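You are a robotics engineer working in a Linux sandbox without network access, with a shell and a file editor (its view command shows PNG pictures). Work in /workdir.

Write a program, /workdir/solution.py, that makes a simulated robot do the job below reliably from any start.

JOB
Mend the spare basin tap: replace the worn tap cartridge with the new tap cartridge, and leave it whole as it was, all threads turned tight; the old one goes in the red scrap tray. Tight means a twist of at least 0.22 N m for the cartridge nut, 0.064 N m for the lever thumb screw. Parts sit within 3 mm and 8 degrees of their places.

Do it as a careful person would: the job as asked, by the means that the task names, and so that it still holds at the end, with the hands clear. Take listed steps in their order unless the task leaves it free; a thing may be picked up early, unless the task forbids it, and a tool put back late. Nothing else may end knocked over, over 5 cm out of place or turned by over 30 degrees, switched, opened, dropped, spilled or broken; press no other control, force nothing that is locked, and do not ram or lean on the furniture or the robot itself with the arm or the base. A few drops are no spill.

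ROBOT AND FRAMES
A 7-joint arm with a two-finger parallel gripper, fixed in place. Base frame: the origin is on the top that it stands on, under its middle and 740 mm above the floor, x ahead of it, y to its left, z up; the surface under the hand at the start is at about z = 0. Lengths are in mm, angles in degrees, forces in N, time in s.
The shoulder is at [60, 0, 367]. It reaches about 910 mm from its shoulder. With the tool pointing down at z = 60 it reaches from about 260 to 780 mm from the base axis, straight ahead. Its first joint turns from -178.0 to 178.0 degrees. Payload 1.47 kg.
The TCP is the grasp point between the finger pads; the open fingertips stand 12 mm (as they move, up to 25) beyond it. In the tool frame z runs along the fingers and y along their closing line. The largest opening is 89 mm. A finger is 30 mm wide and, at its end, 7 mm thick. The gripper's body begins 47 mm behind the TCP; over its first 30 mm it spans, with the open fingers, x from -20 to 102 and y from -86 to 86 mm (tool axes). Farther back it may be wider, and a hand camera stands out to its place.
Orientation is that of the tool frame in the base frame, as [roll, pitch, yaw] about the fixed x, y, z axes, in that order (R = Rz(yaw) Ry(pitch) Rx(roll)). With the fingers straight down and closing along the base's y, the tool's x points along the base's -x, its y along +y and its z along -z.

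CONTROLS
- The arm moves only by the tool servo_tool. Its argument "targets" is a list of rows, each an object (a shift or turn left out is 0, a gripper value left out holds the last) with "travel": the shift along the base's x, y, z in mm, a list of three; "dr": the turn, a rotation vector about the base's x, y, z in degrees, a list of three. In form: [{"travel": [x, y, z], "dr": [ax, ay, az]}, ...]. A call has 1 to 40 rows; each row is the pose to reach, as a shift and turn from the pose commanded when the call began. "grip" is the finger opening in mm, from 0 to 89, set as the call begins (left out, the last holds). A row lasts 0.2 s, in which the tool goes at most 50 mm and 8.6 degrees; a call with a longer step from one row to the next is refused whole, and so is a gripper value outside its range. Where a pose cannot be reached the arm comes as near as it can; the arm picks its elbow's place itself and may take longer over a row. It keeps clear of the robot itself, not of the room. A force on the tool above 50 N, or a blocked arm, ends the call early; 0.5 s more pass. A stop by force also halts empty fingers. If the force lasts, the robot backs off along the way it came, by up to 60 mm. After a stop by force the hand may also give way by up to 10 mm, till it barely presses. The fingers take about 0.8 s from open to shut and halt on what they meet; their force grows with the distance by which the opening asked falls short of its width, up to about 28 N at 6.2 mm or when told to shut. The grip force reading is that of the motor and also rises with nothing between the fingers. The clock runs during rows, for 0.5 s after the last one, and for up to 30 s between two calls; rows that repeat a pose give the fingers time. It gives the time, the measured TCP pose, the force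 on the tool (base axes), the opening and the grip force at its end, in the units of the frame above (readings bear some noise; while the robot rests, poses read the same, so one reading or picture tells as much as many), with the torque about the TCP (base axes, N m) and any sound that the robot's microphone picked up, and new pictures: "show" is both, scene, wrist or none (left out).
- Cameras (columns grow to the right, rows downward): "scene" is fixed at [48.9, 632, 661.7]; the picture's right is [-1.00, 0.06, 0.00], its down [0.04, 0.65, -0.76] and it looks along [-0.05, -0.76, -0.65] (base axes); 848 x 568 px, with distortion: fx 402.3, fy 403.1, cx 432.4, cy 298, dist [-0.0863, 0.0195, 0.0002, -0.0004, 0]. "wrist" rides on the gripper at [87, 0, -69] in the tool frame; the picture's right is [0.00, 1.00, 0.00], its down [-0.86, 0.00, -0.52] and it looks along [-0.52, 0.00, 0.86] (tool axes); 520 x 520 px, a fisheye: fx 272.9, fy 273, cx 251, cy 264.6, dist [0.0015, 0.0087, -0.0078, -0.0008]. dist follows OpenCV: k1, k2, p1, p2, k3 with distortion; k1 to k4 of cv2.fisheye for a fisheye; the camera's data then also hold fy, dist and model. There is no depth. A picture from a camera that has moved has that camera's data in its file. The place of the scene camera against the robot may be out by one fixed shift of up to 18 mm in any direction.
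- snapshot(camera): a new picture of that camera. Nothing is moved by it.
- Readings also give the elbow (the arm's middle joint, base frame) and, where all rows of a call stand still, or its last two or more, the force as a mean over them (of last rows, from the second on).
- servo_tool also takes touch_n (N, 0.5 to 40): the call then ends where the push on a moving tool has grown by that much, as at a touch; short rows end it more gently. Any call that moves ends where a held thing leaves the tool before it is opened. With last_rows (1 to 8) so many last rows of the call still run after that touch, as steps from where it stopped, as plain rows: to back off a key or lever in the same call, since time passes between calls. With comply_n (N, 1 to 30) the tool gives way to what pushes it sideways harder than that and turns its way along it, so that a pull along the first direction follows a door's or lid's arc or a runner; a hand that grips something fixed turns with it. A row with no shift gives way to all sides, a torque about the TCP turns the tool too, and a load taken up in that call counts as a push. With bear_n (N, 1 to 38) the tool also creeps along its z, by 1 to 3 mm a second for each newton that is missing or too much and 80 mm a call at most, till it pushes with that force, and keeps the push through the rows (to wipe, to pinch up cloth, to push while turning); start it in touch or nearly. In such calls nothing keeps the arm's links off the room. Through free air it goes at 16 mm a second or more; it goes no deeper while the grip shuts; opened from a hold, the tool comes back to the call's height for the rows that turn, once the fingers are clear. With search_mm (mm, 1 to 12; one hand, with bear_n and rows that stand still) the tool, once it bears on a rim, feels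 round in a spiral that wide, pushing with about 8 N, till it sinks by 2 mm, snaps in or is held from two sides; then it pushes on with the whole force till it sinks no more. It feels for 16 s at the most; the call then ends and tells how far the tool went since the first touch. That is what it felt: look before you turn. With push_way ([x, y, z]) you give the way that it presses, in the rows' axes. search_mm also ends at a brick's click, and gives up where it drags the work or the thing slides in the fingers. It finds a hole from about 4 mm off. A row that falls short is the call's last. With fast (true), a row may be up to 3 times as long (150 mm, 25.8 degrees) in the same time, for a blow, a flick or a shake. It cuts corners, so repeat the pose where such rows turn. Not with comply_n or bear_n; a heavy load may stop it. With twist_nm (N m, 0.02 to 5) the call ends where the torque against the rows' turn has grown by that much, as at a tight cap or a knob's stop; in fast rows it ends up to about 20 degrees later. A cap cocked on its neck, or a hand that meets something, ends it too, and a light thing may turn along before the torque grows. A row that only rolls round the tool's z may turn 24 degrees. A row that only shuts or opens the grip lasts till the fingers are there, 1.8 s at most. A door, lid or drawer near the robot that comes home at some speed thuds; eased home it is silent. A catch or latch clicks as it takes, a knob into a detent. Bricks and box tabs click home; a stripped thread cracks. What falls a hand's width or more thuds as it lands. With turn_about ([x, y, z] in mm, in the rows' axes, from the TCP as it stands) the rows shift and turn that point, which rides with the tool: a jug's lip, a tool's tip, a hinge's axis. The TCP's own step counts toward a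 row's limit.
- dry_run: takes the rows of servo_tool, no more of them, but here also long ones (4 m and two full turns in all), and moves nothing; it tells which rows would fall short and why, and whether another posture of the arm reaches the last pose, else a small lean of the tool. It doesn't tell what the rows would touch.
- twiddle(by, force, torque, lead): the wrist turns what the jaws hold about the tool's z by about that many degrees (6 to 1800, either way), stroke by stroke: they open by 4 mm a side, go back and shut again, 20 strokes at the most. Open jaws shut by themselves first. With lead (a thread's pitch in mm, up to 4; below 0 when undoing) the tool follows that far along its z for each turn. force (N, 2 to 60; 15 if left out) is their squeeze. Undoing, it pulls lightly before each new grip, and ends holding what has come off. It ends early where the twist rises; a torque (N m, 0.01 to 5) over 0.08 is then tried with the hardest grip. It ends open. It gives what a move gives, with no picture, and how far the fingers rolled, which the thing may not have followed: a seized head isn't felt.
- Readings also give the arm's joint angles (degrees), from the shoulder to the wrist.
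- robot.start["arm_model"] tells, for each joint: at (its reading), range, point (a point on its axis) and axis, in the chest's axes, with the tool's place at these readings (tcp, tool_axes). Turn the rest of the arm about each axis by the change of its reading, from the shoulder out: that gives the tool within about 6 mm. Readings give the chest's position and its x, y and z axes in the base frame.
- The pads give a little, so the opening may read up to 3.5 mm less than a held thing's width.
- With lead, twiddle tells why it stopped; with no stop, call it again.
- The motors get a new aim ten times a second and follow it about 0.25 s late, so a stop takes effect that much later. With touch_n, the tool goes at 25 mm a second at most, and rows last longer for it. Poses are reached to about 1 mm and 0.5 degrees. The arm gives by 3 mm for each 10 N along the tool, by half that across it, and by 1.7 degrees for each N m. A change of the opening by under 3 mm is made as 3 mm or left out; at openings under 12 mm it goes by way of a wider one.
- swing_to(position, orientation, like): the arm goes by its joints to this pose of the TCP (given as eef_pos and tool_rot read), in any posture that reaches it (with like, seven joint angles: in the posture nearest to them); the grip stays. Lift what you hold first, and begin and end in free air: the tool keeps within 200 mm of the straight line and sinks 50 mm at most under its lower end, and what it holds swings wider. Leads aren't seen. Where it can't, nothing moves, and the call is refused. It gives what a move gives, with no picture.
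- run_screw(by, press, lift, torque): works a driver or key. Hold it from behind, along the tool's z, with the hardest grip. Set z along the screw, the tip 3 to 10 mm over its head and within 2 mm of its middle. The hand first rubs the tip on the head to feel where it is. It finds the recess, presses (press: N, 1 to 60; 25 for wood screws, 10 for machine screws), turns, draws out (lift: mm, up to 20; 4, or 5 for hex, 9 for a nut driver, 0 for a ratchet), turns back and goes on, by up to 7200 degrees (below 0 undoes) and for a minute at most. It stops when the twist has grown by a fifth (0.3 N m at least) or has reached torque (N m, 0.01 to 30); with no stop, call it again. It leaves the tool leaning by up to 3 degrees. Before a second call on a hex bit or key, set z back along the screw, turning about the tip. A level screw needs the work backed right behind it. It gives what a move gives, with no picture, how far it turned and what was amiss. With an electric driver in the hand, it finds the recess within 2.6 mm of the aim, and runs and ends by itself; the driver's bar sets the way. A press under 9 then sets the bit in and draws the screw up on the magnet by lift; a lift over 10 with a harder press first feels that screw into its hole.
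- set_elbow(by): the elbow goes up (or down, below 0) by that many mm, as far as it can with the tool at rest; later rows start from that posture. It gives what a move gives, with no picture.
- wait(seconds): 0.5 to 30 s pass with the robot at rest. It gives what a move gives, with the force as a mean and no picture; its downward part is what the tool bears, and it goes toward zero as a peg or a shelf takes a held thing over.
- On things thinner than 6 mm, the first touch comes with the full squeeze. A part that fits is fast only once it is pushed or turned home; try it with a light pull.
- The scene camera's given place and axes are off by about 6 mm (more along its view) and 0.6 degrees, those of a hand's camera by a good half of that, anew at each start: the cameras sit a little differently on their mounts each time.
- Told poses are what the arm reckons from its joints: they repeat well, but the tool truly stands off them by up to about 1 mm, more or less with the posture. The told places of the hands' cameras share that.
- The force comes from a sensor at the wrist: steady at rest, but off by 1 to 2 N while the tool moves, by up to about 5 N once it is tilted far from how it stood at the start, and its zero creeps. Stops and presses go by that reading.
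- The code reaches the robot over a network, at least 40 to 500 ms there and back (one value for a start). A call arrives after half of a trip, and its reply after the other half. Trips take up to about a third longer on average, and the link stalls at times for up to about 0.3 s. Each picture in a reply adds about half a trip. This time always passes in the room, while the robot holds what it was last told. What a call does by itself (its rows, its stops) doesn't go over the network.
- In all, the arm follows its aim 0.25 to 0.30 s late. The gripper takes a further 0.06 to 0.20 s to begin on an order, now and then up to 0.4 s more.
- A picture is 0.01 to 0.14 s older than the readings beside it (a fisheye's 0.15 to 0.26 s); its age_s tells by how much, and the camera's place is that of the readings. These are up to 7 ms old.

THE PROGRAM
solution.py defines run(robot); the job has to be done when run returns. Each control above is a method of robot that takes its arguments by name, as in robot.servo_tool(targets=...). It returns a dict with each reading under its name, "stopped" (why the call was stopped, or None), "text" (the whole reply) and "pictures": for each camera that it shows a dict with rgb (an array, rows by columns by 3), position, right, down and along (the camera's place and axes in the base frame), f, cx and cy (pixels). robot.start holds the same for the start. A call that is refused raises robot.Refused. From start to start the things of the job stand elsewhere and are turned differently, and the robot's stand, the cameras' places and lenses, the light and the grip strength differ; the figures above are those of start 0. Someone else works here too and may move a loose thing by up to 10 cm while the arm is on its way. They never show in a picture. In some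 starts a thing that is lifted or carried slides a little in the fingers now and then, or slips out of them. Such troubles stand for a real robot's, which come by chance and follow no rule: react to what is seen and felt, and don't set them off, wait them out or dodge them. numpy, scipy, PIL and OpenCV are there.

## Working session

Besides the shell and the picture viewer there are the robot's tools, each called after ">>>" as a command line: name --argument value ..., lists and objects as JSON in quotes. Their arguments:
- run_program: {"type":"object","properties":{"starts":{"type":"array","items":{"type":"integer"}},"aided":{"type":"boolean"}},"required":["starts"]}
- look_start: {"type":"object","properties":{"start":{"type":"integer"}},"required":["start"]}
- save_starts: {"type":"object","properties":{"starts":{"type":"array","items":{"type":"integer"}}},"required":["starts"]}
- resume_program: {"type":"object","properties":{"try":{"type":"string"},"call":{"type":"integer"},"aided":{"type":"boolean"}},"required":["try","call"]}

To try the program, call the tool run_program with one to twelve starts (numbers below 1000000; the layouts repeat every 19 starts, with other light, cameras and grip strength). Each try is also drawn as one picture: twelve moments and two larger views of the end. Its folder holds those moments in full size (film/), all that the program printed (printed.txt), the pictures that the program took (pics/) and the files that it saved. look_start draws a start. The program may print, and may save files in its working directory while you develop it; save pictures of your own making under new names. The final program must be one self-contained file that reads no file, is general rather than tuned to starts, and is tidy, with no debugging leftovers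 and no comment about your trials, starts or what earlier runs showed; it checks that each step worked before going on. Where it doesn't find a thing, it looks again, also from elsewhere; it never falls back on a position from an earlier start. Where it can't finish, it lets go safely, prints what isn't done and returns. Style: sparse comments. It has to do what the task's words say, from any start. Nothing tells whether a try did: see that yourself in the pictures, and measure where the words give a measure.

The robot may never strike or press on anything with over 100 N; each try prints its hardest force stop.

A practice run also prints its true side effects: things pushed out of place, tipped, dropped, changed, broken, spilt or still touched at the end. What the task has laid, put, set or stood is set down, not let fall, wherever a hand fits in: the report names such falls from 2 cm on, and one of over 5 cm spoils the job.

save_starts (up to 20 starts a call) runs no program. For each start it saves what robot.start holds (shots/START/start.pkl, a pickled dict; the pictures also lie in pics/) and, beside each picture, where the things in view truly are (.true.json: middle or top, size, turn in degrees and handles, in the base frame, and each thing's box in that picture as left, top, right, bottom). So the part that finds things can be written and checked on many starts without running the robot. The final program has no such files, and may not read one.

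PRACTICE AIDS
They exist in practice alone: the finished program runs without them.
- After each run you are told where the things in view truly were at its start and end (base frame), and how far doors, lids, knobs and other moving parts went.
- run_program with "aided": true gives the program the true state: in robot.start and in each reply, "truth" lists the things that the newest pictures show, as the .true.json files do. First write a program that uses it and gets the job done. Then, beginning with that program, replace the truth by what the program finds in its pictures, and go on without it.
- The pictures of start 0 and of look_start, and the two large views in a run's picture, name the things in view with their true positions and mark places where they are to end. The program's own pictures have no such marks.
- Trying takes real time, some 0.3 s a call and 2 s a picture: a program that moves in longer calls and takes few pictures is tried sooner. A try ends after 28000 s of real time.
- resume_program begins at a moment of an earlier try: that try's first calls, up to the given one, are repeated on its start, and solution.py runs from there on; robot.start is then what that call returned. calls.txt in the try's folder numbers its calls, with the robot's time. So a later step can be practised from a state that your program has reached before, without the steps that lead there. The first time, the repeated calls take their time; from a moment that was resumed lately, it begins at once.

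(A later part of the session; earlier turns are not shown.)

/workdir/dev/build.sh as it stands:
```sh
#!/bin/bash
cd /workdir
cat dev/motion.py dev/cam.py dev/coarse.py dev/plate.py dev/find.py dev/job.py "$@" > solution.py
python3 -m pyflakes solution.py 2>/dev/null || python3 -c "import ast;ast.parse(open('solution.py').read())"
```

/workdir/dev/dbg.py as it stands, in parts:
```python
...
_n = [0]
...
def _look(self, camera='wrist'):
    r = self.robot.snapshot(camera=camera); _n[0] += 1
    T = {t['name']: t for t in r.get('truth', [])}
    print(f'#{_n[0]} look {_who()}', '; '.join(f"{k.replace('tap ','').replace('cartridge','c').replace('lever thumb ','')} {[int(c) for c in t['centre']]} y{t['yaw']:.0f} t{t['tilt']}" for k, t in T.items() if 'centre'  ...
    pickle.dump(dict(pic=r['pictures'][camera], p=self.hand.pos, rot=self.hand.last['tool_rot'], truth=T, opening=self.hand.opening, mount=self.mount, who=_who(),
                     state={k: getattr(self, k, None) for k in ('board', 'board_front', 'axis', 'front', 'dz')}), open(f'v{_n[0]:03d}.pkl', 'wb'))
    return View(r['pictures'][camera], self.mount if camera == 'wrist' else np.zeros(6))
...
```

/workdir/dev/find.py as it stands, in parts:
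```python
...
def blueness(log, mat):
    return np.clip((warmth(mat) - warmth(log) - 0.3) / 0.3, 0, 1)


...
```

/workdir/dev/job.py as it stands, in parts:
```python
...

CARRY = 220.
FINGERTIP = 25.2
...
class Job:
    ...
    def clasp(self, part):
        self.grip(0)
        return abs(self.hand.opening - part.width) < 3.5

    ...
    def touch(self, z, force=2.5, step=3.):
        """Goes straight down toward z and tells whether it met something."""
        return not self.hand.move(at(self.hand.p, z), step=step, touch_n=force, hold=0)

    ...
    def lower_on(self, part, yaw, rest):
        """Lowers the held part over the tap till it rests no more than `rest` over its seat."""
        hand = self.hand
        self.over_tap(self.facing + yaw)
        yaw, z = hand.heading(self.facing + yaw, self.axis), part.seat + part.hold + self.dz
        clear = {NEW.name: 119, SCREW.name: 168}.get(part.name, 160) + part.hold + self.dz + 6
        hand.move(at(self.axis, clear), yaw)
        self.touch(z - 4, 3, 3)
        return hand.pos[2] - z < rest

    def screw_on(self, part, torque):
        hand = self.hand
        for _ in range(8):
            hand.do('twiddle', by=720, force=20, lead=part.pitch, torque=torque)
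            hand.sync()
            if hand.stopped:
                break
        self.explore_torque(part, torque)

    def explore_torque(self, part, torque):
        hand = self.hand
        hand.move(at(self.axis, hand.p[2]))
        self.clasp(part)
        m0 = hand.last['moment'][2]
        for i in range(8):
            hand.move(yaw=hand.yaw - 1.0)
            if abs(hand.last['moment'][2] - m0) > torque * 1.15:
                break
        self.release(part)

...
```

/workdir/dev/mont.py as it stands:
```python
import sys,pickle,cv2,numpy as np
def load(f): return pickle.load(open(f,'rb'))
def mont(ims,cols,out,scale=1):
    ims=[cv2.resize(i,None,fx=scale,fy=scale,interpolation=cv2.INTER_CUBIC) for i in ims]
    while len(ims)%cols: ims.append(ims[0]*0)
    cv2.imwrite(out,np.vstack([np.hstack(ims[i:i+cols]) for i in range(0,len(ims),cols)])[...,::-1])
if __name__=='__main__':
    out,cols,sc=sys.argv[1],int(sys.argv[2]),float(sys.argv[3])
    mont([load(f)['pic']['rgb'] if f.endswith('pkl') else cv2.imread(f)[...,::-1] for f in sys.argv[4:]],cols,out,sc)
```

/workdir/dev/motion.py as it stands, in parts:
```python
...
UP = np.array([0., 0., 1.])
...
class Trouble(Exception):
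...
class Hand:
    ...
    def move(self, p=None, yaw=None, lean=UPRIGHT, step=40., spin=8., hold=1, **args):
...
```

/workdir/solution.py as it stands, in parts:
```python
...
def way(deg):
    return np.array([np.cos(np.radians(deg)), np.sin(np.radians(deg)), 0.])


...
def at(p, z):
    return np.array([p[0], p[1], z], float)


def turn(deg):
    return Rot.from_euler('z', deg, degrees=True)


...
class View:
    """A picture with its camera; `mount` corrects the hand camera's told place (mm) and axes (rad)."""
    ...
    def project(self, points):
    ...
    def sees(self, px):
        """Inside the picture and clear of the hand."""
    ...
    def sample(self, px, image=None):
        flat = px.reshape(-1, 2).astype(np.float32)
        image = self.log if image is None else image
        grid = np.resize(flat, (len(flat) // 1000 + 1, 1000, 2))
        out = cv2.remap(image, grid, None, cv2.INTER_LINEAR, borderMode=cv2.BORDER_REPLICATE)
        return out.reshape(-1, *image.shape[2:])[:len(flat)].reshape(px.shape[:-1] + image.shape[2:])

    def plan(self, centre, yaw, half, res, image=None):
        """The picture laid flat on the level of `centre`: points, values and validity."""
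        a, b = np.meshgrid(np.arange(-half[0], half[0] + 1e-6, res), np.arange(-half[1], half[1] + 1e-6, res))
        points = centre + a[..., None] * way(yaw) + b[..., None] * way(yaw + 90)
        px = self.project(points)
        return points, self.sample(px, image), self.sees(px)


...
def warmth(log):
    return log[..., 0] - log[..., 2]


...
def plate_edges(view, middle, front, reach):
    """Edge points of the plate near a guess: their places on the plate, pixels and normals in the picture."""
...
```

View /workdir/runs/011_start8/film.png

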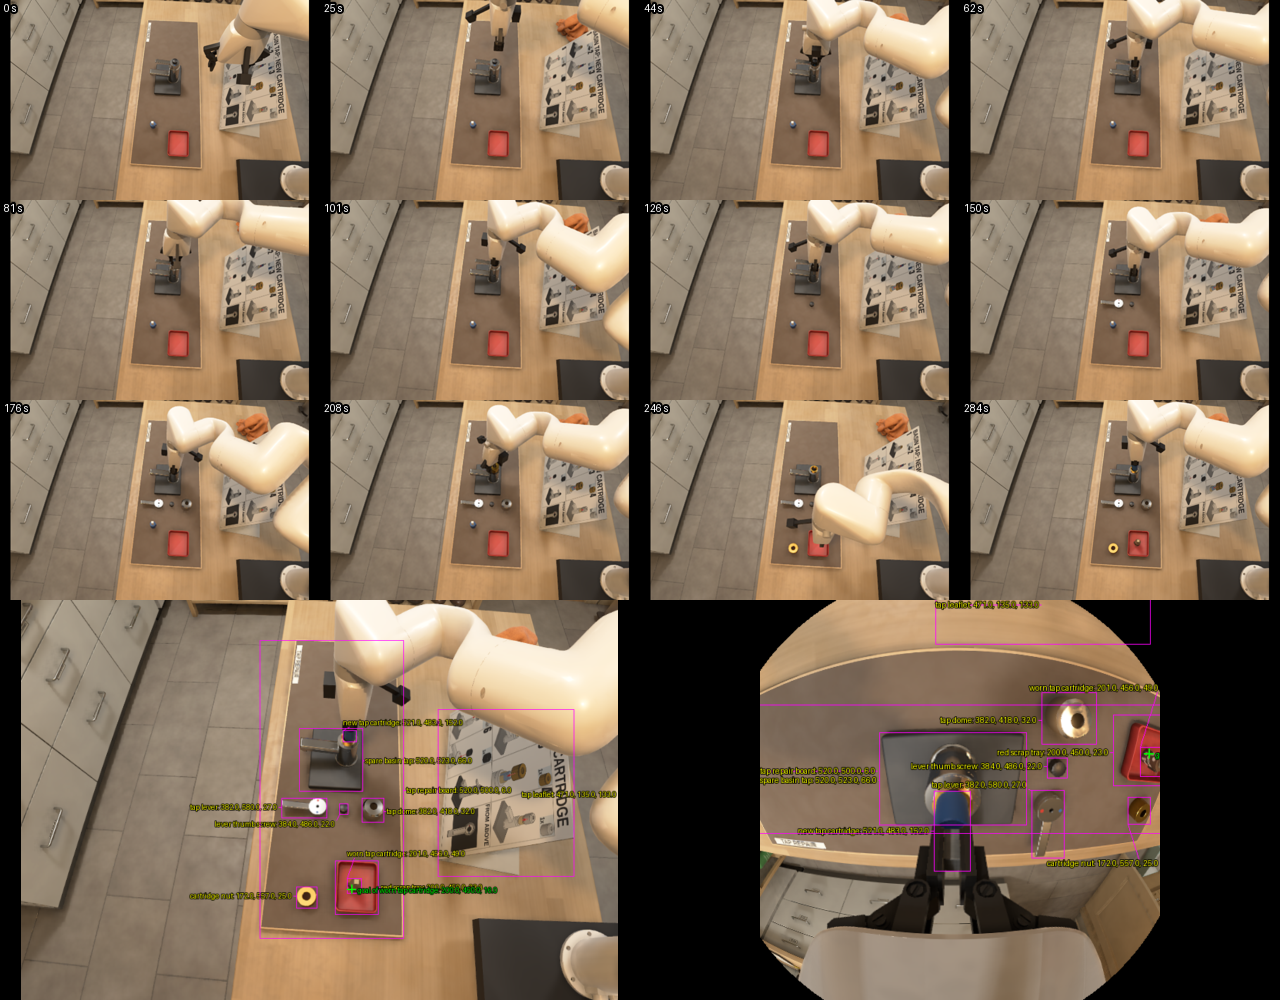

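```bash
cd /workdir; ls runs/011_start13/*.pkl | tr '\n' ' '; python3 dev/mont.py /tmp/m.png 3 1 runs/011_start13/v156.pkl runs/011_start13/v159.pkl runs/011_start1/v168.pkl runs/011_start1/v176.pkl runs/011_start8/v170.pkl runs/011_start8/v155.pkl; grep -h "== locate_tap\|== centre_on\|== sight" runs/011_start*/printed.txt | cut -c1-300; grep unscrew runs/011_start1/printed.txt | cut -c1-220
```

```text
runs/011_start13/v002.pkl runs/011_start13/v005.pkl runs/011_start13/v008.pkl runs/011_start13/v010.pkl runs/011_start13/v012.pkl runs/011_start13/v014.pkl runs/011_start13/v016.pkl runs/011_start13/v030.pkl runs/011_start13/v067.pkl runs/011_start13/v070.pkl runs/011_start13/v082.pkl runs/011_start13/v085.pkl runs/011_start13/v097.pkl runs/011_start13/v100.pkl runs/011_start13/v137.pkl runs/011_start13/v140.pkl runs/011_start13/v148.pkl runs/011_start13/v156.pkl runs/011_start13/v159.pkl runs/011_start13/v161.pkl    == locate_tap (array([606.76,  82.81,   0.  ]), np.float64(44.28724435683214), array([ 0.35, -0.43,  8.13]), array([-0.56, -0.  ,  0.4 ]), (array([454.77, 302.91,   0.  ]), 85.98716735839844), array([488.12, 143.35,  12.  ]))
   == centre_on_tap (array([604.7,  81.4,   0. ]), array([-2.08, -1.19,  0.  ]), np.float64(0.0))
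   == sight ((array([701.15, -15.45,  12.  ]), np.float64(-135.7002618000524)), [])
   == sight ((array([571., 221.,  12.]), np.float64(-134.79982546685326)), [array([-3.89, -0.05,  0.  ])])
   == sight ((array([650.6 , -63.65,  12.  ]), np.float64(-135.70000000000002)), [array([-3.89, -0.05,  0.  ]), array([-3.89,  0.3 ,  0.  ])])
   == sight ((array([744.45,  26.4 ,  12.  ]), np.float64(-135.59982546685322)), [array([-3.89, -0.05,  0.  ]), array([-3.89,  0.3 ,  0.  ]), array([-4.42, -0.23,  0.  ])])
   == locate_tap (array([638.38,  45.2 ,   0.  ]), np.float64(44.86487011846417), array([-1.95, -1.53,  2.  ]), array([-0.55,  0.06,  0.03]), (array([391.37, 247.16,   0.  ]), 135.99998474121094), array([537.62, 180.2 ,  12.  ]))
   == centre_on_tap (array([639.4,  45.5,   0. ]), array([0.45, 0.44, 0.  ]), np.float64(-0.5999999999999943))
   == sight ((array([693.8 , -95.65,  12.  ]), np.float64(-134.8006981352451)), [])
   == sight ((array([469.15,  63.4 ,  12.  ]), np.float64(-135.2)), [array([-0.88,  0.53,  0.  ])])
   == sight ((array([623.05, 207.2 ,  12.  ]), np.float64(-135.29999999999998)), [array([-0.88,  0.53,  0.  ]), array([-0.53, -0.18,  0.  ])])
   == sight ((array([733.9 , -53.35,  12.  ]), np.float64(-134.79982546685326)), [array([-0.88,  0.53,  0.  ]), array([-0.53, -0.18,  0.  ]), array([0.17, 0.53, 0.  ])])
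   == locate_tap (array([519.58, 487.1 ,   0.  ]), np.float64(89.61683187468094), array([ 0.17, -2.89, -9.39]), array([-1.  ,  0.04,  0.65]), (array([206., 458.,   0.]), 180.0), array([277.02, 572.41,  12.  ]))
   == centre_on_tap (array([520.5 , 485.19,   0.  ]), array([ 1.43, -2.1 ,  0.  ]), np.float64(0.6000000000000227))
   == sight ((array([381.75, 490.85,  12.  ]), np.float64(-91.00043633519284)), [])
   == sight ((array([380.6 , 551.75,  12.  ]), np.float64(-90.0)), [array([-3.71, -2.32,  0.  ])])
   == sight ((array([380.15, 421.45,  12.  ]), np.float64(-90.4999127334931)), [array([-3.71, -2.32,  0.  ]), array([-4.24, -1.54,  0.  ])])
   == sight ((array([170.1 , 561.05,  12.  ]), np.float64(-90.19991273349311)), [array([-3.71, -2.32,  0.  ]), array([-4.24, -1.54,  0.  ]), array([-3.23, -2.28,  0.  ])])
#35 look over_tap<hold_on_tap<unscrew new c [484, 140, 45] y67 t0; dome [605, 82, 127] y135 t0; lever [628, 105, 162] y135 t0; screw [605, 82, 172] y135 t0; spare basin tap [632, 109, 66] y135 t0; red scrap tray [444, 30
#36 hold_on_tap<unscrew  t62.7 p[603.4, 81.8, 224.7] r[179.9, 0.0, 44.2] F[0.0, 0.3, -0.4] M[-0.03, 0.0, 0.0] op39.6/0.1 j7 -25.0  
#37 touch<hold_on_tap<unscrew {'touch_n': 4} t64.5 p[603.5, 81.5, 195.0] r[180.0, 0.0, 44.2] F[0.0, 0.1, -0.2] M[-0.02, 0.0, 0.01] op39.6/0.3 j7 -22.9  
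#38 unscrew {'fast': True} t66.7 p[603.7, 81.7, 194.9] r[180.0, 0.2, -110.2] F[-0.1, 0.1, -0.3] M[0.0, -0.01, -0.01] op39.6/0.0 j7 120.8  
#39 unscrew {'fast': True} t67.5 p[604.0, 81.1, 194.9] r[179.9, 0.2, -132.5] F[0.1, 0.1, -0.3] M[0.0, 0.0, 0.01] op39.6/0.0 j7 141.4  
#40 grip<clasp<unscrew {'grip': 0} t68.8 p[604.3, 81.1, 195.0] r[180.0, 0.2, -132.4] F[1.0, -0.6, -0.4] M[0.01, 0.0, 0.01] op22.1/28.1 j7 141.3  
#41 unscrew {'fast': True} t70.6 p[605.0, 81.5, 195.3] r[179.9, -0.3, 8.2] F[3.0, -0.5, -0.4] M[-0.17, -0.11, 0.0] op22.1/28.0 j7 10.2  
#42 unscrew {'fast': True} t72.7 p[604.2, 81.7, 195.5] r[179.8, 0.0, 147.6] F[-0.1, -0.4, -0.2] M[0.07, -0.13, -0.01] op22.1/28.0 j7 -117.9  
#43 unscrew {'touch_n': 3} t73.8 p[604.2, 81.7, 195.5] r[179.6, -0.1, 147.6] F[-0.3, -0.5, -0.4] M[0.08, -0.01, 0.0] op22.1/27.7 j7 -118.1 stopped in row 2: touch 
#44 unscrew {'grip': 36} t75.2 p[604.3, 81.8, 195.4] r[-179.7, 0.0, 147.6] F[0.1, -0.1, -0.3] M[0.01, 0.02, 0.01] op35.6/0.1 j7 -117.7  
#45 unscrew {'fast': True} t77.0 p[604.0, 80.7, 195.7] r[-179.6, 0.1, 7.5] F[0.2, 0.0, -0.6] M[0.0, 0.03, 0.01] op35.6/0.2 j7 9.9  
#46 unscrew {'fast': True} t78.8 p[603.8, 81.8, 196.3] r[-179.7, 0.1, -132.6] F[0.3, 0.4, -0.4] M[-0.03, 0.04, 0.02] op35.6/0.0 j7 141.8  
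#47 grip<clasp<unscrew {'grip': 0} t80.1 p[604.1, 81.3, 196.2] r[-179.6, 0.1, -132.3] F[1.1, -0.5, -0.2] M[0.01, 0.0, 0.01] op22.1/27.9 j7 141.5  
#48 unscrew {'fast': True} t81.9 p[605.3, 81.7, 196.8] r[-179.8, -0.3, 8.1] F[4.7, -0.1, -0.4] M[-0.09, -0.08, -0.01] op22.1/28.0 j7 9.6  
#49 unscrew {'fast': True} t83.8 p[604.1, 82.0, 196.9] r[-179.9, -0.1, 147.8] F[-1.1, 1.7, 0.2] M[0.17, -0.11, 0.0] op21.6/27.9 j7 -118.5  
#50 unscrew {'touch_n': 3} t84.8 p[604.1, 81.9, 196.9] r[179.9, -0.2, 147.6] F[-0.8, 1.1, -0.2] M[0.1, -0.04, 0.0] op21.6/27.9 j7 -118.6 stopped in row 2: touch 
#51 unscrew {'grip': 36} t86.2 p[604.3, 81.1, 197.0] r[-179.8, 0.3, 147.6] F[0.0, -0.1, -0.3] M[0.02, -0.01, 0.01] op35.6/0.1 j7 -118.2  
#52 unscrew {'fast': True} t88.1 p[604.0, 80.7, 196.7] r[-179.4, 0.3, 7.5] F[0.1, -0.1, -0.4] M[0.03, 0.01, 0.01] op35.6/0.0 j7 8.6  
#53 unscrew {'fast': True} t90.0 p[603.8, 80.7, 196.7] r[-179.6, 0.6, -132.3] F[0.0, -0.5, -0.5] M[0.07, -0.01, 0.01] op35.6/0.1 j7 140.1  
#54 grip<clasp<unscrew {'grip': 0} t91.2 p[604.0, 81.2, 196.8] r[-179.6, 0.5, -132.3] F[0.2, -0.3, -0.2] M[0.04, 0.01, -0.01] op21.2/27.6 j7 140.3  
#55 unscrew {'fast': True} t93.1 p[605.1, 81.6, 197.3] r[-179.8, 0.2, 8.3] F[2.8, 0.8, -0.3] M[-0.17, -0.07, 0.0] op21.2/27.6 j7 8.5  
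#56 unscrew {'fast': True} t95.0 p[604.3, 81.8, 197.5] r[-179.7, 0.2, 148.1] F[-1.2, 1.7, 0.0] M[0.19, -0.15, -0.01] op21.2/27.8 j7 -118.7  
#57 unscrew {'touch_n': 3} t96.1 p[604.3, 81.7, 197.5] r[-179.9, 0.1, 148.0] F[-0.9, 1.0, -0.3] M[0.08, -0.05, 0.01] op21.2/28.0 j7 -118.8 stopped in row 3: touch 
#58 unscrew {'grip': 36} t97.5 p[604.6, 80.9, 197.7] r[-179.6, 0.5, 148.0] F[-0.1, -0.1, -0.3] M[0.01, -0.01, 0.01] op36.1/0.0 j7 -118.5  
#59 unscrew {'fast': True} t99.3 p[604.1, 80.9, 197.8] r[-179.4, 0.2, 7.6] F[-0.1, 0.0, -0.3] M[0.01, -0.01, 0.01] op36.3/0.2 j7 8.4  
#60 unscrew {'fast': True} t101.2 p[604.5, 81.1, 197.6] r[-179.7, 0.3, -133.0] F[0.1, 0.0, -0.5] M[-0.01, 0.01, 0.01] op36.3/0.0 j7 141.0  
#61 grip<clasp<unscrew {'grip': 0} t102.4 p[604.2, 81.2, 197.5] r[-179.7, 0.3, -132.3] F[-0.9, 0.4, -0.1] M[0.03, 0.02, 0.01] op22.1/27.8 j7 140.4  
#62 unscrew {'fast': True} t104.2 p[604.8, 81.3, 197.9] r[-179.6, -0.1, 7.8] F[3.0, 1.0, -0.3] M[0.04, -0.02, -0.01] op22.1/28.0 j7 8.8  
#63 unscrew {'fast': True} t106.0 p[604.0, 81.5, 198.7] r[-179.9, 0.3, 147.7] F[0.3, 0.4, -0.5] M[0.02, 0.04, 0.01] op22.1/28.3 j7 -118.6  
#64 unscrew {'touch_n': 3} t107.5 p[603.6, 81.0, 205.7] r[-179.8, 0.3, 147.7] F[0.0, -0.2, -0.6] M[0.02, 0.0, 0.0] op22.1/28.2 j7 -119.0  
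#65 unscrew  t108.3 p[603.7, 81.0, 205.6] r[-179.8, 0.3, 147.7] F[0.0, -0.1, -0.5] M[0.01, 0.0, 0.0] op22.1/28.0 j7 -118.9  
#105 look over_tap<hold_on_tap<unscrew new c [484, 140, 45] y67 t0; c nut [604, 82, 124] y135 t0; dome [648, -66, 32] y135 t0; lever [591, 242, 27] y135 t0; screw [698, -18, 22] y70 t0; worn c [606, 83, 127] y135 t0; spa
#106 hold_on_tap<unscrew  t167.3 p[604.3, 81.8, 171.0] r[-179.8, 0.1, 44.3] F[0.0, 0.0, -0.2] M[0.0, -0.02, 0.0] op58.9/0.0 j7 -24.8  
#107 touch<hold_on_tap<unscrew {'touch_n': 4} t169.2 p[604.1, 81.4, 141.3] r[-179.8, 0.1, 44.3] F[0.0, -0.2, -0.1] M[0.04, 0.0, 0.01] op58.9/0.1 j7 -22.7  
#108 unscrew {'fast': True} t171.2 p[604.5, 81.0, 141.1] r[179.8, 0.2, -110.6] F[-0.2, -0.1, -0.2] M[0.02, -0.03, 0.0] op58.9/0.0 j7 115.7  
#109 unscrew {'fast': True} t172.0 p[604.5, 81.2, 140.9] r[-179.9, -0.1, -132.5] F[-0.1, -0.3, -0.2] M[0.04, -0.01, 0.0] op58.9/0.1 j7 137.0  
#110 grip<clasp<unscrew {'grip': 0} t174.1 p[604.4, 81.5, 141.1] r[-179.9, -0.1, -132.4] F[0.0, 0.0, -0.2] M[-0.04, -0.19, -0.04] op41.2/27.5 j7 136.9  
#111 unscrew {'fast': True} t175.9 p[604.7, 81.6, 141.8] r[-180.0, 0.0, 7.8] F[0.0, 0.0, 0.0] M[-0.14, -0.01, 0.0] op41.2/27.0 j7 9.3  
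#112 unscrew {'fast': True} t177.7 p[604.3, 81.8, 142.3] r[-179.9, 0.2, 147.8] F[-0.7, -0.9, -0.3] M[0.32, -0.17, -0.01] op41.2/27.2 j7 -115.4  
#113 unscrew {'touch_n': 3} t178.8 p[604.3, 81.8, 142.3] r[-179.9, 0.1, 147.7] F[-0.2, -1.0, -0.7] M[0.39, -0.09, -0.01] op41.2/27.1 j7 -115.4 stopped in row 3: touch 
#114 unscrew {'grip': 55} t180.3 p[604.3, 81.8, 142.3] r[-179.9, 0.1, 147.7] F[0.0, -0.2, -0.2] M[0.03, -0.01, 0.0] op54.5/0.1 j7 -115.4  
#115 unscrew {'fast': True} t182.3 p[605.3, 81.8, 142.6] r[-179.9, 0.1, 7.6] F[0.4, -0.2, 0.1] M[0.04, 0.02, 0.0] op54.7/0.0 j7 9.3  
#116 unscrew {'fast': True} t184.2 p[604.6, 81.5, 142.1] r[179.8, 0.0, -132.8] F[-0.3, -0.3, -0.2] M[0.04, -0.05, 0.0] op54.5/0.1 j7 136.4  
#117 grip<clasp<unscrew {'grip': 0} t186.0 p[604.5, 81.5, 142.7] r[179.9, 0.1, -132.5] F[-0.2, -0.1, -0.3] M[0.13, -0.04, 0.02] op42.1/27.3 j7 136.2  
#118 unscrew {'fast': True} t187.9 p[604.6, 81.7, 143.3] r[179.8, -0.2, 7.6] F[0.2, -0.7, 0.0] M[-0.1, -0.08, -0.01] op42.1/27.7 j7 10.1  
#119 unscrew {'fast': True} t189.7 p[604.4, 81.5, 143.9] r[179.9, 0.1, 147.7] F[-1.0, -0.7, -0.2] M[0.17, -0.18, 0.03] op42.1/27.8 j7 -116.0  
#120 unscrew {'touch_n': 3} t190.8 p[604.4, 81.5, 143.9] r[179.9, 0.1, 147.6] F[-0.8, -0.6, -0.3] M[0.06, 0.03, -0.03] op42.1/27.0 j7 -115.9 stopped in row 3: touch 
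#121 unscrew {'grip': 55} t192.2 p[605.3, 82.0, 143.7] r[179.9, 0.1, 147.6] F[0.0, -0.2, -0.2] M[0.04, -0.01, -0.01] op55.2/0.0 j7 -115.9  
#122 unscrew {'fast': True} t194.1 p[604.8, 81.5, 143.3] r[-180.0, 0.0, 7.3] F[-0.3, -0.2, -0.3] M[0.04, -0.03, 0.0] op55.2/0.1 j7 9.3  
#123 unscrew {'fast': True} t196.1 p[605.4, 81.6, 143.3] r[180.0, 0.1, -132.3] F[0.0, -0.2, -0.1] M[0.04, -0.02, 0.0] op55.2/0.0 j7 135.6  
#124 grip<clasp<unscrew {'grip': 0} t197.9 p[605.0, 81.8, 143.3] r[-180.0, 0.1, -132.5] F[-0.3, 0.2, 0.2] M[-0.05, -0.01, 0.04] op42.3/27.7 j7 135.8  
#125 unscrew {'fast': True} t199.8 p[604.1, 81.6, 144.0] r[179.9, 0.1, 8.0] F[-3.0, -0.6, 1.2] M[0.06, -0.03, -0.04] op42.3/27.5 j7 9.0  
#126 unscrew {'fast': True} t201.6 p[604.9, 81.4, 144.5] r[-180.0, 0.1, 147.9] F[-3.6, -0.8, 0.2] M[0.04, -0.02, -0.03] op42.3/27.2 j7 -116.7  
#127 unscrew {'touch_n': 3} t202.6 p[604.9, 81.4, 144.5] r[-180.0, 0.1, 147.7] F[-0.9, -0.3, -0.9] M[0.06, 0.0, 0.04] op42.3/27.2 j7 -116.5 stopped in row 2: touch 
#128 unscrew {'grip': 55} t204.0 p[604.8, 82.3, 144.8] r[-180.0, 0.1, 147.7] F[-0.1, -0.2, -0.3] M[0.03, -0.02, 0.0] op54.5/0.0 j7 -116.4  
#129 unscrew {'fast': True} t205.9 p[605.6, 81.8, 144.8] r[-179.7, 0.0, 7.3] F[0.0, -0.1, -0.1] M[0.01, -0.01, 0.0] op54.5/0.1 j7 8.7  
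#130 unscrew {'fast': True} t207.8 p[605.1, 81.8, 144.4] r[-179.7, -0.1, -132.7] F[0.0, -0.6, -0.2] M[0.08, 0.0, 0.0] op54.5/0.1 j7 136.3  
#131 grip<clasp<unscrew {'grip': 0} t209.6 p[605.0, 82.2, 144.6] r[-179.7, -0.1, -132.6] F[-0.1, -0.2, -0.1] M[0.03, -0.02, 0.0] op41.2/28.3 j7 136.2  
#132 unscrew {'fast': True} t211.5 p[604.1, 81.5, 145.1] r[-179.8, -0.2, 7.8] F[-2.5, -0.8, 0.7] M[0.04, -0.06, -0.03] op41.2/26.8 j7 8.9  
#133 unscrew {'fast': True} t213.5 p[605.3, 81.7, 145.9] r[-179.9, -0.2, 147.8] F[-0.4, -0.6, 0.0] M[0.02, 0.01, 0.01] op41.2/26.8 j7 -117.0  
#134 unscrew {'touch_n': 3} t214.9 p[605.0, 81.7, 152.3] r[-179.9, -0.2, 147.7] F[-0.1, -0.3, -1.1] M[0.04, -0.02, 0.01] op41.2/27.5 j7 -117.3  
#135 unscrew  t217.0 p[605.4, 82.2, 205.1] r[-179.9, -0.2, 147.7] F[0.0, -0.3, -1.1] M[0.05, -0.02, 0.0] op41.2/27.6 j7 -120.3  
```

View /tmp/m.png

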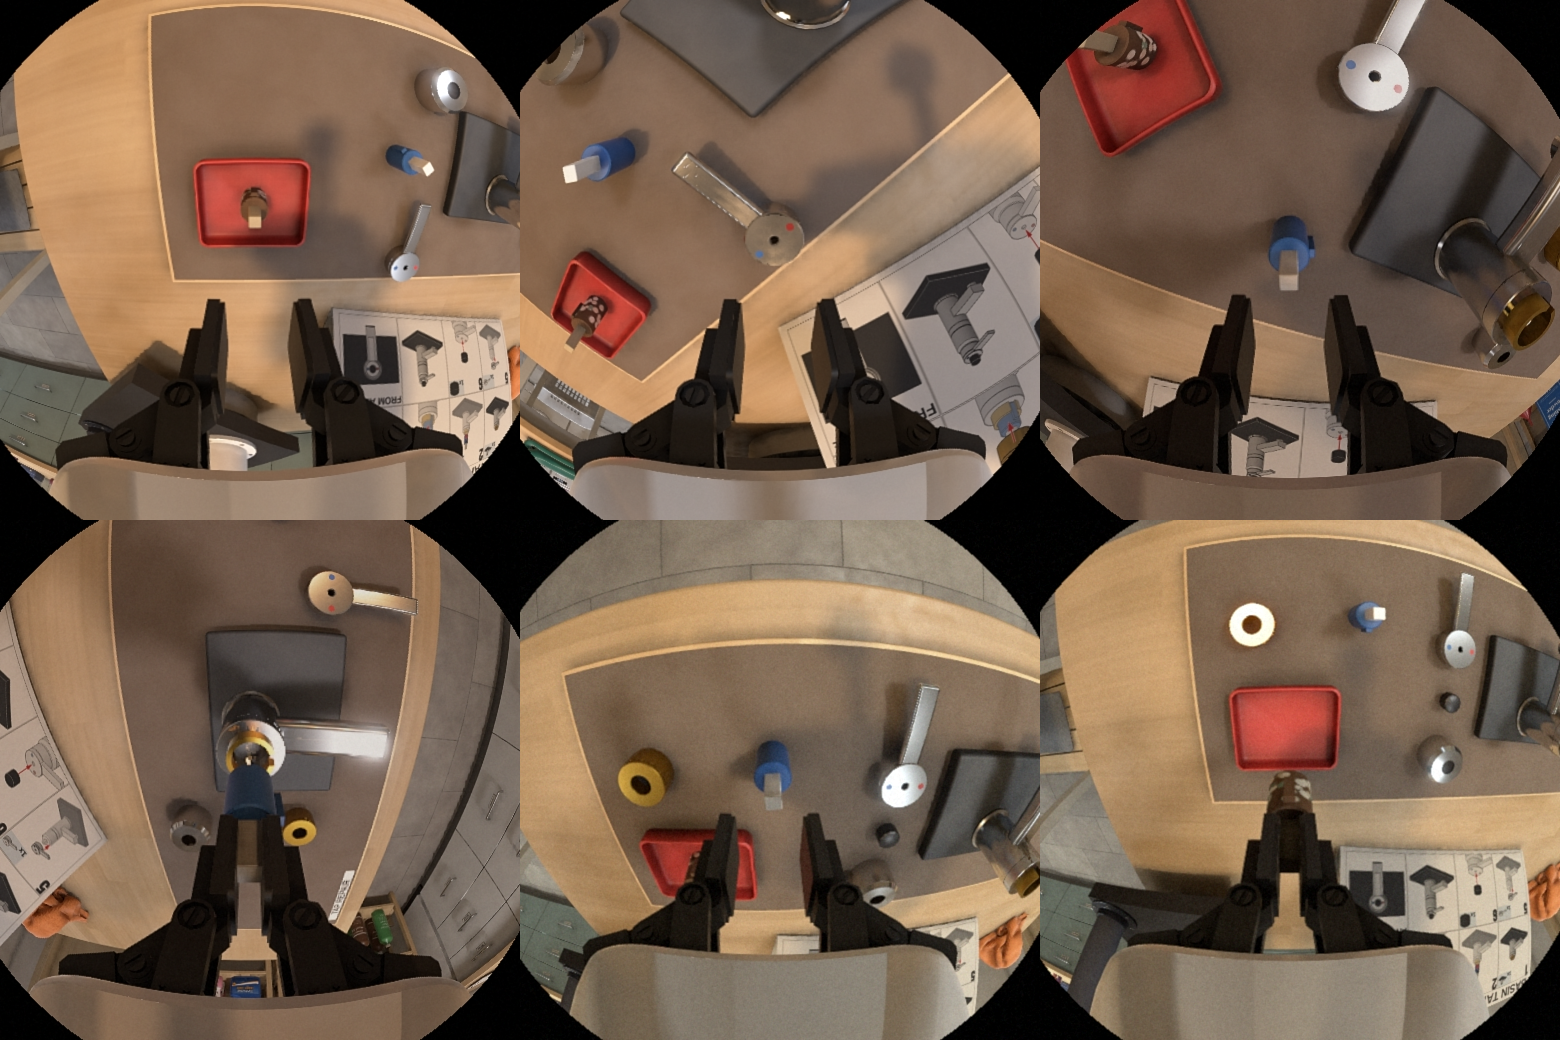

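```bash
cd /workdir; cat > dev/t7.py <<'EOF'
import sys,glob,pickle,re; sys.path.insert(0,'.')
from solution import *
np.set_printoptions(precision=2,suppress=True,linewidth=200)
class V2(View):
    def remount(self,m):
        View.remount(self,m[:6])
        if not hasattr(self,'p0'): self.p0=dict(self.pic)
        self.pic=dict(self.p0)
        if len(m)>6:
            self.pic['f']*=1+m[6]; self.pic['fy']*=1+m[6]; self.pic['cx']+=m[7]; self.pic['cy']+=m[8]
for run in sys.argv[1:]:
    D=[pickle.load(open(f,'rb')) for f in sorted(glob.glob(run+'/v*.pkl'))]
    T=[d['truth'] for d in D if 'lever thumb screw' in d['truth']][0]
    axis=at(T['lever thumb screw']['centre'],0); front=T['lever thumb screw']['yaw']-90
    m0=D[-1]['mount']
    print(run,axis,front,m0[:3],np.degrees(m0[3:]))
    for name,sel,free in (('first6',D[:6],0),('all',D,0),('all+f',D,1),('all+f+c',D,2)):
        views=[V2(d['pic'],m0) for d in sel]
        scale=np.array([2,2,5,.005,.005,.005,.02*(free>0),3*(free>1),3*(free>1)])
        x=np.r_[(axis+25*way(front))[:2],front,m0/scale[:6],0,0,0]
        def misfit(x):
            out=[x[3:]]
            for v,(l,px,n) in zip(views,edges):
                v.remount(x[3:]*scale)
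                out.append(((v.project(at(x,0)+turn(x[2]).apply(l))-px)*n).sum(1) if len(l) else [])
            return np.concatenate(out)
        for reach in (8,4,3):
            edges=[plate_edges(v,x,x[2],reach) for v in views]
            r=least_squares(misfit,x,loss='cauchy',f_scale=reach/6); x=r.x
        res=misfit(x)[9:]; m=x[3:]*scale
        print('  ',name,'axis err',(at(x,0)-25*way(x[2])-axis)[:2],'front err %.2f'%(x[2]-front),m[:3],np.degrees(m[3:6]),m[6]*100,m[7:],'n',len(res),'med %.2f'%np.median(abs(res)),'cost %.0f'%r.cost)
EOF
python3 dev/t7.py runs/011_start1 runs/011_start8 runs/011_start13
```

```text
runs/011_start1 [605.  82.   0.] 45.0 [ 0.35 -0.43  8.13] [-0.56 -0.    0.4 ]
   first6 axis err [1.76 0.81] front err -0.73 [ 0.43 -0.46  8.14] [-0.56 -0.02  0.41] -0.0 [-0.  0.] n 425 med 0.25 cost 28
   all axis err [1.52 0.74] front err 0.13 [-0.62  0.3   9.02] [-0.35  0.4  -0.36] -0.0 [-0. -0.] n 1265 med 0.31 cost 117
   all+f axis err [1.49 0.69] front err 0.05 [-0.22 -0.92 13.69] [-0.63  0.32 -0.32] -1.727325013083832 [0. 0.] n 1288 med 0.31 cost 125
   all+f+c axis err [1.51 0.69] front err 0.07 [-0.17 -1.17 14.01] [-0.44  0.47 -0.32] -1.834143458451171 [ 0.7  -1.05] n 1290 med 0.29 cost 125
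runs/011_start8 [520. 485.   0.] 90.0 [ 0.17 -2.89 -9.39] [-1.    0.04  0.65]
   first6 axis err [-0.4   2.11] front err -0.41 [ 0.15 -2.98 -9.38] [-1.01  0.04  0.68] 0.0 [-0.  0.] n 421 med 0.24 cost 24
   all axis err [-0.58  2.21] front err -0.16 [-0.41 -2.67 -8.49] [-0.89  0.22  0.47] -0.0 [-0. -0.] n 1152 med 0.29 cost 95
   all+f axis err [-0.54  2.18] front err -0.34 [ 0.45 -4.91 -3.05] [-1.34  0.02  0.62] -1.9042581585894975 [-0.  0.] n 1151 med 0.31 cost 93
   all+f+c axis err [-0.54  2.2 ] front err -0.13 [ 0.11 -5.61 -1.86] [-0.07 -0.92  0.26] -2.2185425974064614 [-5.01 -6.41] n 1148 med 0.30 cost 89
runs/011_start13 [640.  46.   0.] 45.0 [-1.95 -1.53  2.  ] [-0.55  0.06  0.03]
   first6 axis err [-1.63 -0.76] front err -0.15 [-1.93 -1.49  2.  ] [-0.53  0.06  0.03] -0.0 [-0. -0.] n 411 med 0.25 cost 28
   all axis err [-1.43 -0.97] front err -0.20 [-4.46  0.13  4.29] [-0.12  0.43  0.29] -0.0 [-0. -0.] n 1089 med 0.26 cost 88
   all+f axis err [-1.46 -1.02] front err -0.24 [-4.02 -0.48  7.26] [-0.27  0.34  0.31] -1.0729331330407863 [0. 0.] n 1079 med 0.26 cost 80
   all+f+c axis err [-1.47 -1.05] front err -0.17 [-3.59 -2.48 10.4 ] [0.33 0.33 0.19] -2.164969715570917 [ 0.13 -4.55] n 1086 med 0.25 cost 78
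```

```bash
cd /workdir; cat > dev/t8.py <<'EOF'
import sys,glob,pickle,re; sys.path.insert(0,'.')
from solution import *
np.set_printoptions(precision=2,suppress=True,linewidth=200)
for run in sys.argv[1:]:
    for f in sorted(glob.glob(run+'/v*.pkl'))[5:]:
        d=pickle.load(open(f,'rb')); v=View(d['pic'],d['mount']); s=d['state']
        _,log,ok=v.plan(s['board'],s['board_front']-90,(400,140),8); mat=np.median(log[ok],0)
        out=[]
        for k,t in d['truth'].items():
            if 'centre' not in t or not any(w in k for w in('new','lever','dome')) or 'screw' in k: continue
            c=np.array(t['centre'],float)
            if c[2]>60: continue
            if 'new' in k: c[2]=31
            pts=c+np.random.uniform(-1,1,(400,3))*(8 if 'new' in k else 20)
            px=v.project(pts); g=v.sees(px)
            if g.sum()<100: continue
            w=warmth(mat)-warmth(v.sample(px[g]))
            out.append(f"{k[:9]} {np.percentile(w,[25,75] if 'new' in k else [90,99])}")
        print(f[-22:],'%.2f'%warmth(mat),*out)
EOF
python3 dev/t8.py runs/011_start1 runs/011_start8 runs/011_start13
```

```text
ns/011_start1/v016.pkl 0.37 new tap c [0.42 1.15]
ns/011_start1/v018.pkl 0.37 new tap c [1.05 1.16]
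ns/011_start1/v035.pkl 0.37 new tap c [1.01 1.18]
ns/011_start1/v072.pkl 0.30
ns/011_start1/v075.pkl 0.37 new tap c [1.02 1.14]
ns/011_start1/v087.pkl 0.47 new tap c [1.21 1.34] tap lever [0.29 0.36]
ns/011_start1/v090.pkl 0.37 new tap c [0.9  1.11] tap lever [0.34 0.37]
ns/011_start1/v102.pkl 0.32 tap dome [0.35 0.41]
ns/011_start1/v105.pkl 0.38 new tap c [0.99 1.15] tap dome [0.37 0.41] tap lever [0.31 0.34]
ns/011_start1/v142.pkl 0.32 new tap c [0.62 1.24] tap dome [0.12 0.2 ]
ns/011_start1/v145.pkl 0.38 new tap c [1.05 1.17] tap dome [0.37 0.4 ] tap lever [0.33 0.38]
ns/011_start1/v153.pkl 0.36 new tap c [0.95 1.1 ] tap dome [-0.26  0.07] tap lever [0.29 0.34]
ns/011_start1/v161.pkl 0.36 new tap c [0.96 1.1 ] tap dome [-0.13  0.07] tap lever [0.28 0.32]
ns/011_start1/v164.pkl 0.36 new tap c [0.8  1.02] tap dome [0.05 0.21] tap lever [0.12 0.22]
ns/011_start1/v166.pkl 0.37 new tap c [0.44 0.91] tap dome [-0.03  0.04] tap lever [0.33 0.49]
ns/011_start1/v168.pkl 0.35 new tap c [0.58 1.06] tap dome [0.08 0.2 ] tap lever [0.31 0.32]
ns/011_start1/v176.pkl 0.32 tap dome [0.15 0.18] tap lever [0.13 0.23]
ns/011_start8/v015.pkl 0.34 new tap c [1.04 1.19]
ns/011_start8/v017.pkl 0.34 new tap c [1.04 1.18]
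ns/011_start8/v037.pkl 0.34 new tap c [1.05 1.19]
ns/011_start8/v074.pkl 0.40 new tap c [0.97 1.22]
ns/011_start8/v077.pkl 0.34 new tap c [1.01 1.22]
ns/011_start8/v089.pkl 0.38 new tap c [1.04 1.23] tap lever [0.23 0.32]
ns/011_start8/v092.pkl 0.33 new tap c [1.02 1.2 ] tap lever [0.1  0.17]
ns/011_start8/v104.pkl 0.39 new tap c [0.94 1.11] tap dome [0.41 0.43] tap lever [0.2  0.25]
ns/011_start8/v107.pkl 0.34 new tap c [0.98 1.19] tap dome [0.08 0.24] tap lever [0.11 0.19]
ns/011_start8/v144.pkl 0.36 new tap c [0.86 0.99] tap dome [0.19 0.25] tap lever [0.22 0.31]
ns/011_start8/v147.pkl 0.33 new tap c [1.01 1.19] tap dome [0.08 0.18] tap lever [0.11 0.2 ]
ns/011_start8/v155.pkl 0.39 new tap c [0.49 0.87] tap dome [0.4  0.42] tap lever [0.37 0.4 ]
ns/011_start8/v163.pkl 0.40 new tap c [0.51 0.83] tap dome [0.44 0.45] tap lever [0.38 0.41]
ns/011_start8/v166.pkl 0.31 new tap c [0.61 1.16] tap dome [0.24 0.29] tap lever [0.36 0.37]
ns/011_start8/v168.pkl 0.35 new tap c [0.24 0.94] tap dome [0.34 0.37] tap lever [0.23 0.28]
ns/011_start8/v170.pkl 0.32 new tap c [0.35 1.1 ] tap dome [0.23 0.29] tap lever [0.32 0.35]
ns/011_start8/v179.pkl 0.35 tap dome [0.38 0.4 ] tap lever [0.13 0.17]
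s/011_start13/v014.pkl 0.44 new tap c [0.96 1.17]
s/011_start13/v016.pkl 0.44 new tap c [1.03 1.2 ]
s/011_start13/v030.pkl 0.44 new tap c [0.98 1.18]
s/011_start13/v067.pkl 0.37
s/011_start13/v070.pkl 0.43 new tap c [1.03 1.19]
s/011_start13/v082.pkl 0.46 new tap c [0.4  1.01] tap lever [0.29 0.4 ]
s/011_start13/v085.pkl 0.43 new tap c [1.04 1.18] tap lever [0.18 0.24]
s/011_start13/v097.pkl 0.50 new tap c [1.03 1.13] tap dome [0.51 0.58] tap lever [0.25 0.3 ]
s/011_start13/v100.pkl 0.43 new tap c [1.   1.14] tap dome [0.46 0.46] tap lever [0.19 0.24]
s/011_start13/v137.pkl 0.30 tap lever [-0.07  0.15]
s/011_start13/v140.pkl 0.43 new tap c [0.97 1.13] tap dome [0.45 0.46] tap lever [0.19 0.23]
s/011_start13/v148.pkl 0.48 new tap c [0.89 1.02] tap dome [0.48 0.5 ] tap lever [0.38 0.47]
s/011_start13/v156.pkl 0.47 new tap c [0.91 1.04] tap dome [0.49 0.51] tap lever [0.4 0.5]
s/011_start13/v159.pkl 0.49 new tap c [1.02 1.27] tap lever [0.32 0.38]
s/011_start13/v161.pkl 0.42 new tap c [0.53 0.78] tap dome [0.16 0.2 ] tap lever [0.44 0.47]
```

```bash
cd /workdir; python3 - <<'EOF'
import re
p='dev/find.py'; s=open(p).read()
s=s.replace("np.clip((warmth(mat) - warmth(log) - 0.3) / 0.3, 0, 1)","np.clip((min(warmth(mat) - 0.52, -0.15) - warmth(log)) / 0.3 + 0.5, 0, 1)")
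open(p,'w').write(s)
p='dev/job.py'; s=open(p).read()
s=s.replace("""        hand.move(at(self.axis, clear), yaw)
        self.touch(z - 4, 3, 3)
        return hand.pos[2] - z < rest
""","""        for dx, dy in PECKS:
            place = self.axis + dx * way(yaw) + dy * way(yaw + 90)
            hand.move(at(place, clear), yaw)
            self.touch(z - 4, 3, 3)
            print('PECK', part.name, dx, dy, hand.pos[2] - z)
            if hand.pos[2] - z < rest:
                return True
            clear = hand.pos[2] + 5
            hand.move(at(hand.p, clear), hold=0)
        return False
""")
s=s.replace("CARRY = 220.","PECKS = [(0, 0), (1.5, 0), (-1.5, 0), (3, 0), (-3, 0), (.8, 1.4), (-.8, -1.4), (.8, -1.4), (-.8, 1.4), (4.5, 0), (-4.5, 0), (2.3, 1.4), (-2.3, -1.4), (2.3, -1.4), (-2.3, 1.4)]\nCARRY = 220.")
s=s.replace("""            if hand.stopped:
                break
        self.explore""","""            if hand.stopped:
                break
        print('SCREWED', part.name, hand.pos[2] - part.seat - part.hold - self.dz)
        self.explore""")
s=s.replace("""        hand.move(at(self.axis, hand.p[2]))
        self.clasp(part)
        m0""","""        hand.move(at(self.axis, hand.p[2]))
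        if not self.clasp(part): raise Trouble('lost')
        m0""")
s=s.replace("""        for i in range(8):
            hand.move(hand.p - 1.5 * UP)
""","""        for i in range(12):
            hand.move(hand.p - 1.5 * UP)
            if hand.force[2] > 22: break
""")
open(p,'w').write(s)
p='dev/dbg.py'; s=open(p).read()
s=s.replace("[int(c) for c in t['centre']]","[round(c,1) for c in t['centre']]").replace("""y{t['yaw']:.0f} t{t['tilt']}" for k""","""y{t['yaw']:.0f} t{t['tilt']}".replace('.0','').replace(', ',',') for k""")
s+='''
def _checkpoint(name):
    fn = getattr(Job, name)
    def wrapped(self, *a, **k):
        st = {k: v for k, v in self.__dict__.items() if k not in ('robot', 'hand')}
        st['parked'] = {k: v[1] for k, v in self.parked.items()}
        pickle.dump((st, self.hand.p, self.hand.yaw), open(f'state{_n[0]:03d}.pkl', 'wb'))
        print('CHECKPOINT', name, _n[0], [getattr(x, 'name', x) for x in a])
        return fn(self, *a, **k)
    setattr(Job, name, wrapped)
for _name in ('fetch', 'fetch_cartridge', 'lower_on', 'screw_on'): _checkpoint(_name)
'''
open(p,'w').write(s)
EOF
dev/build.sh dev/dbg.py
```

```text
(no output)
```

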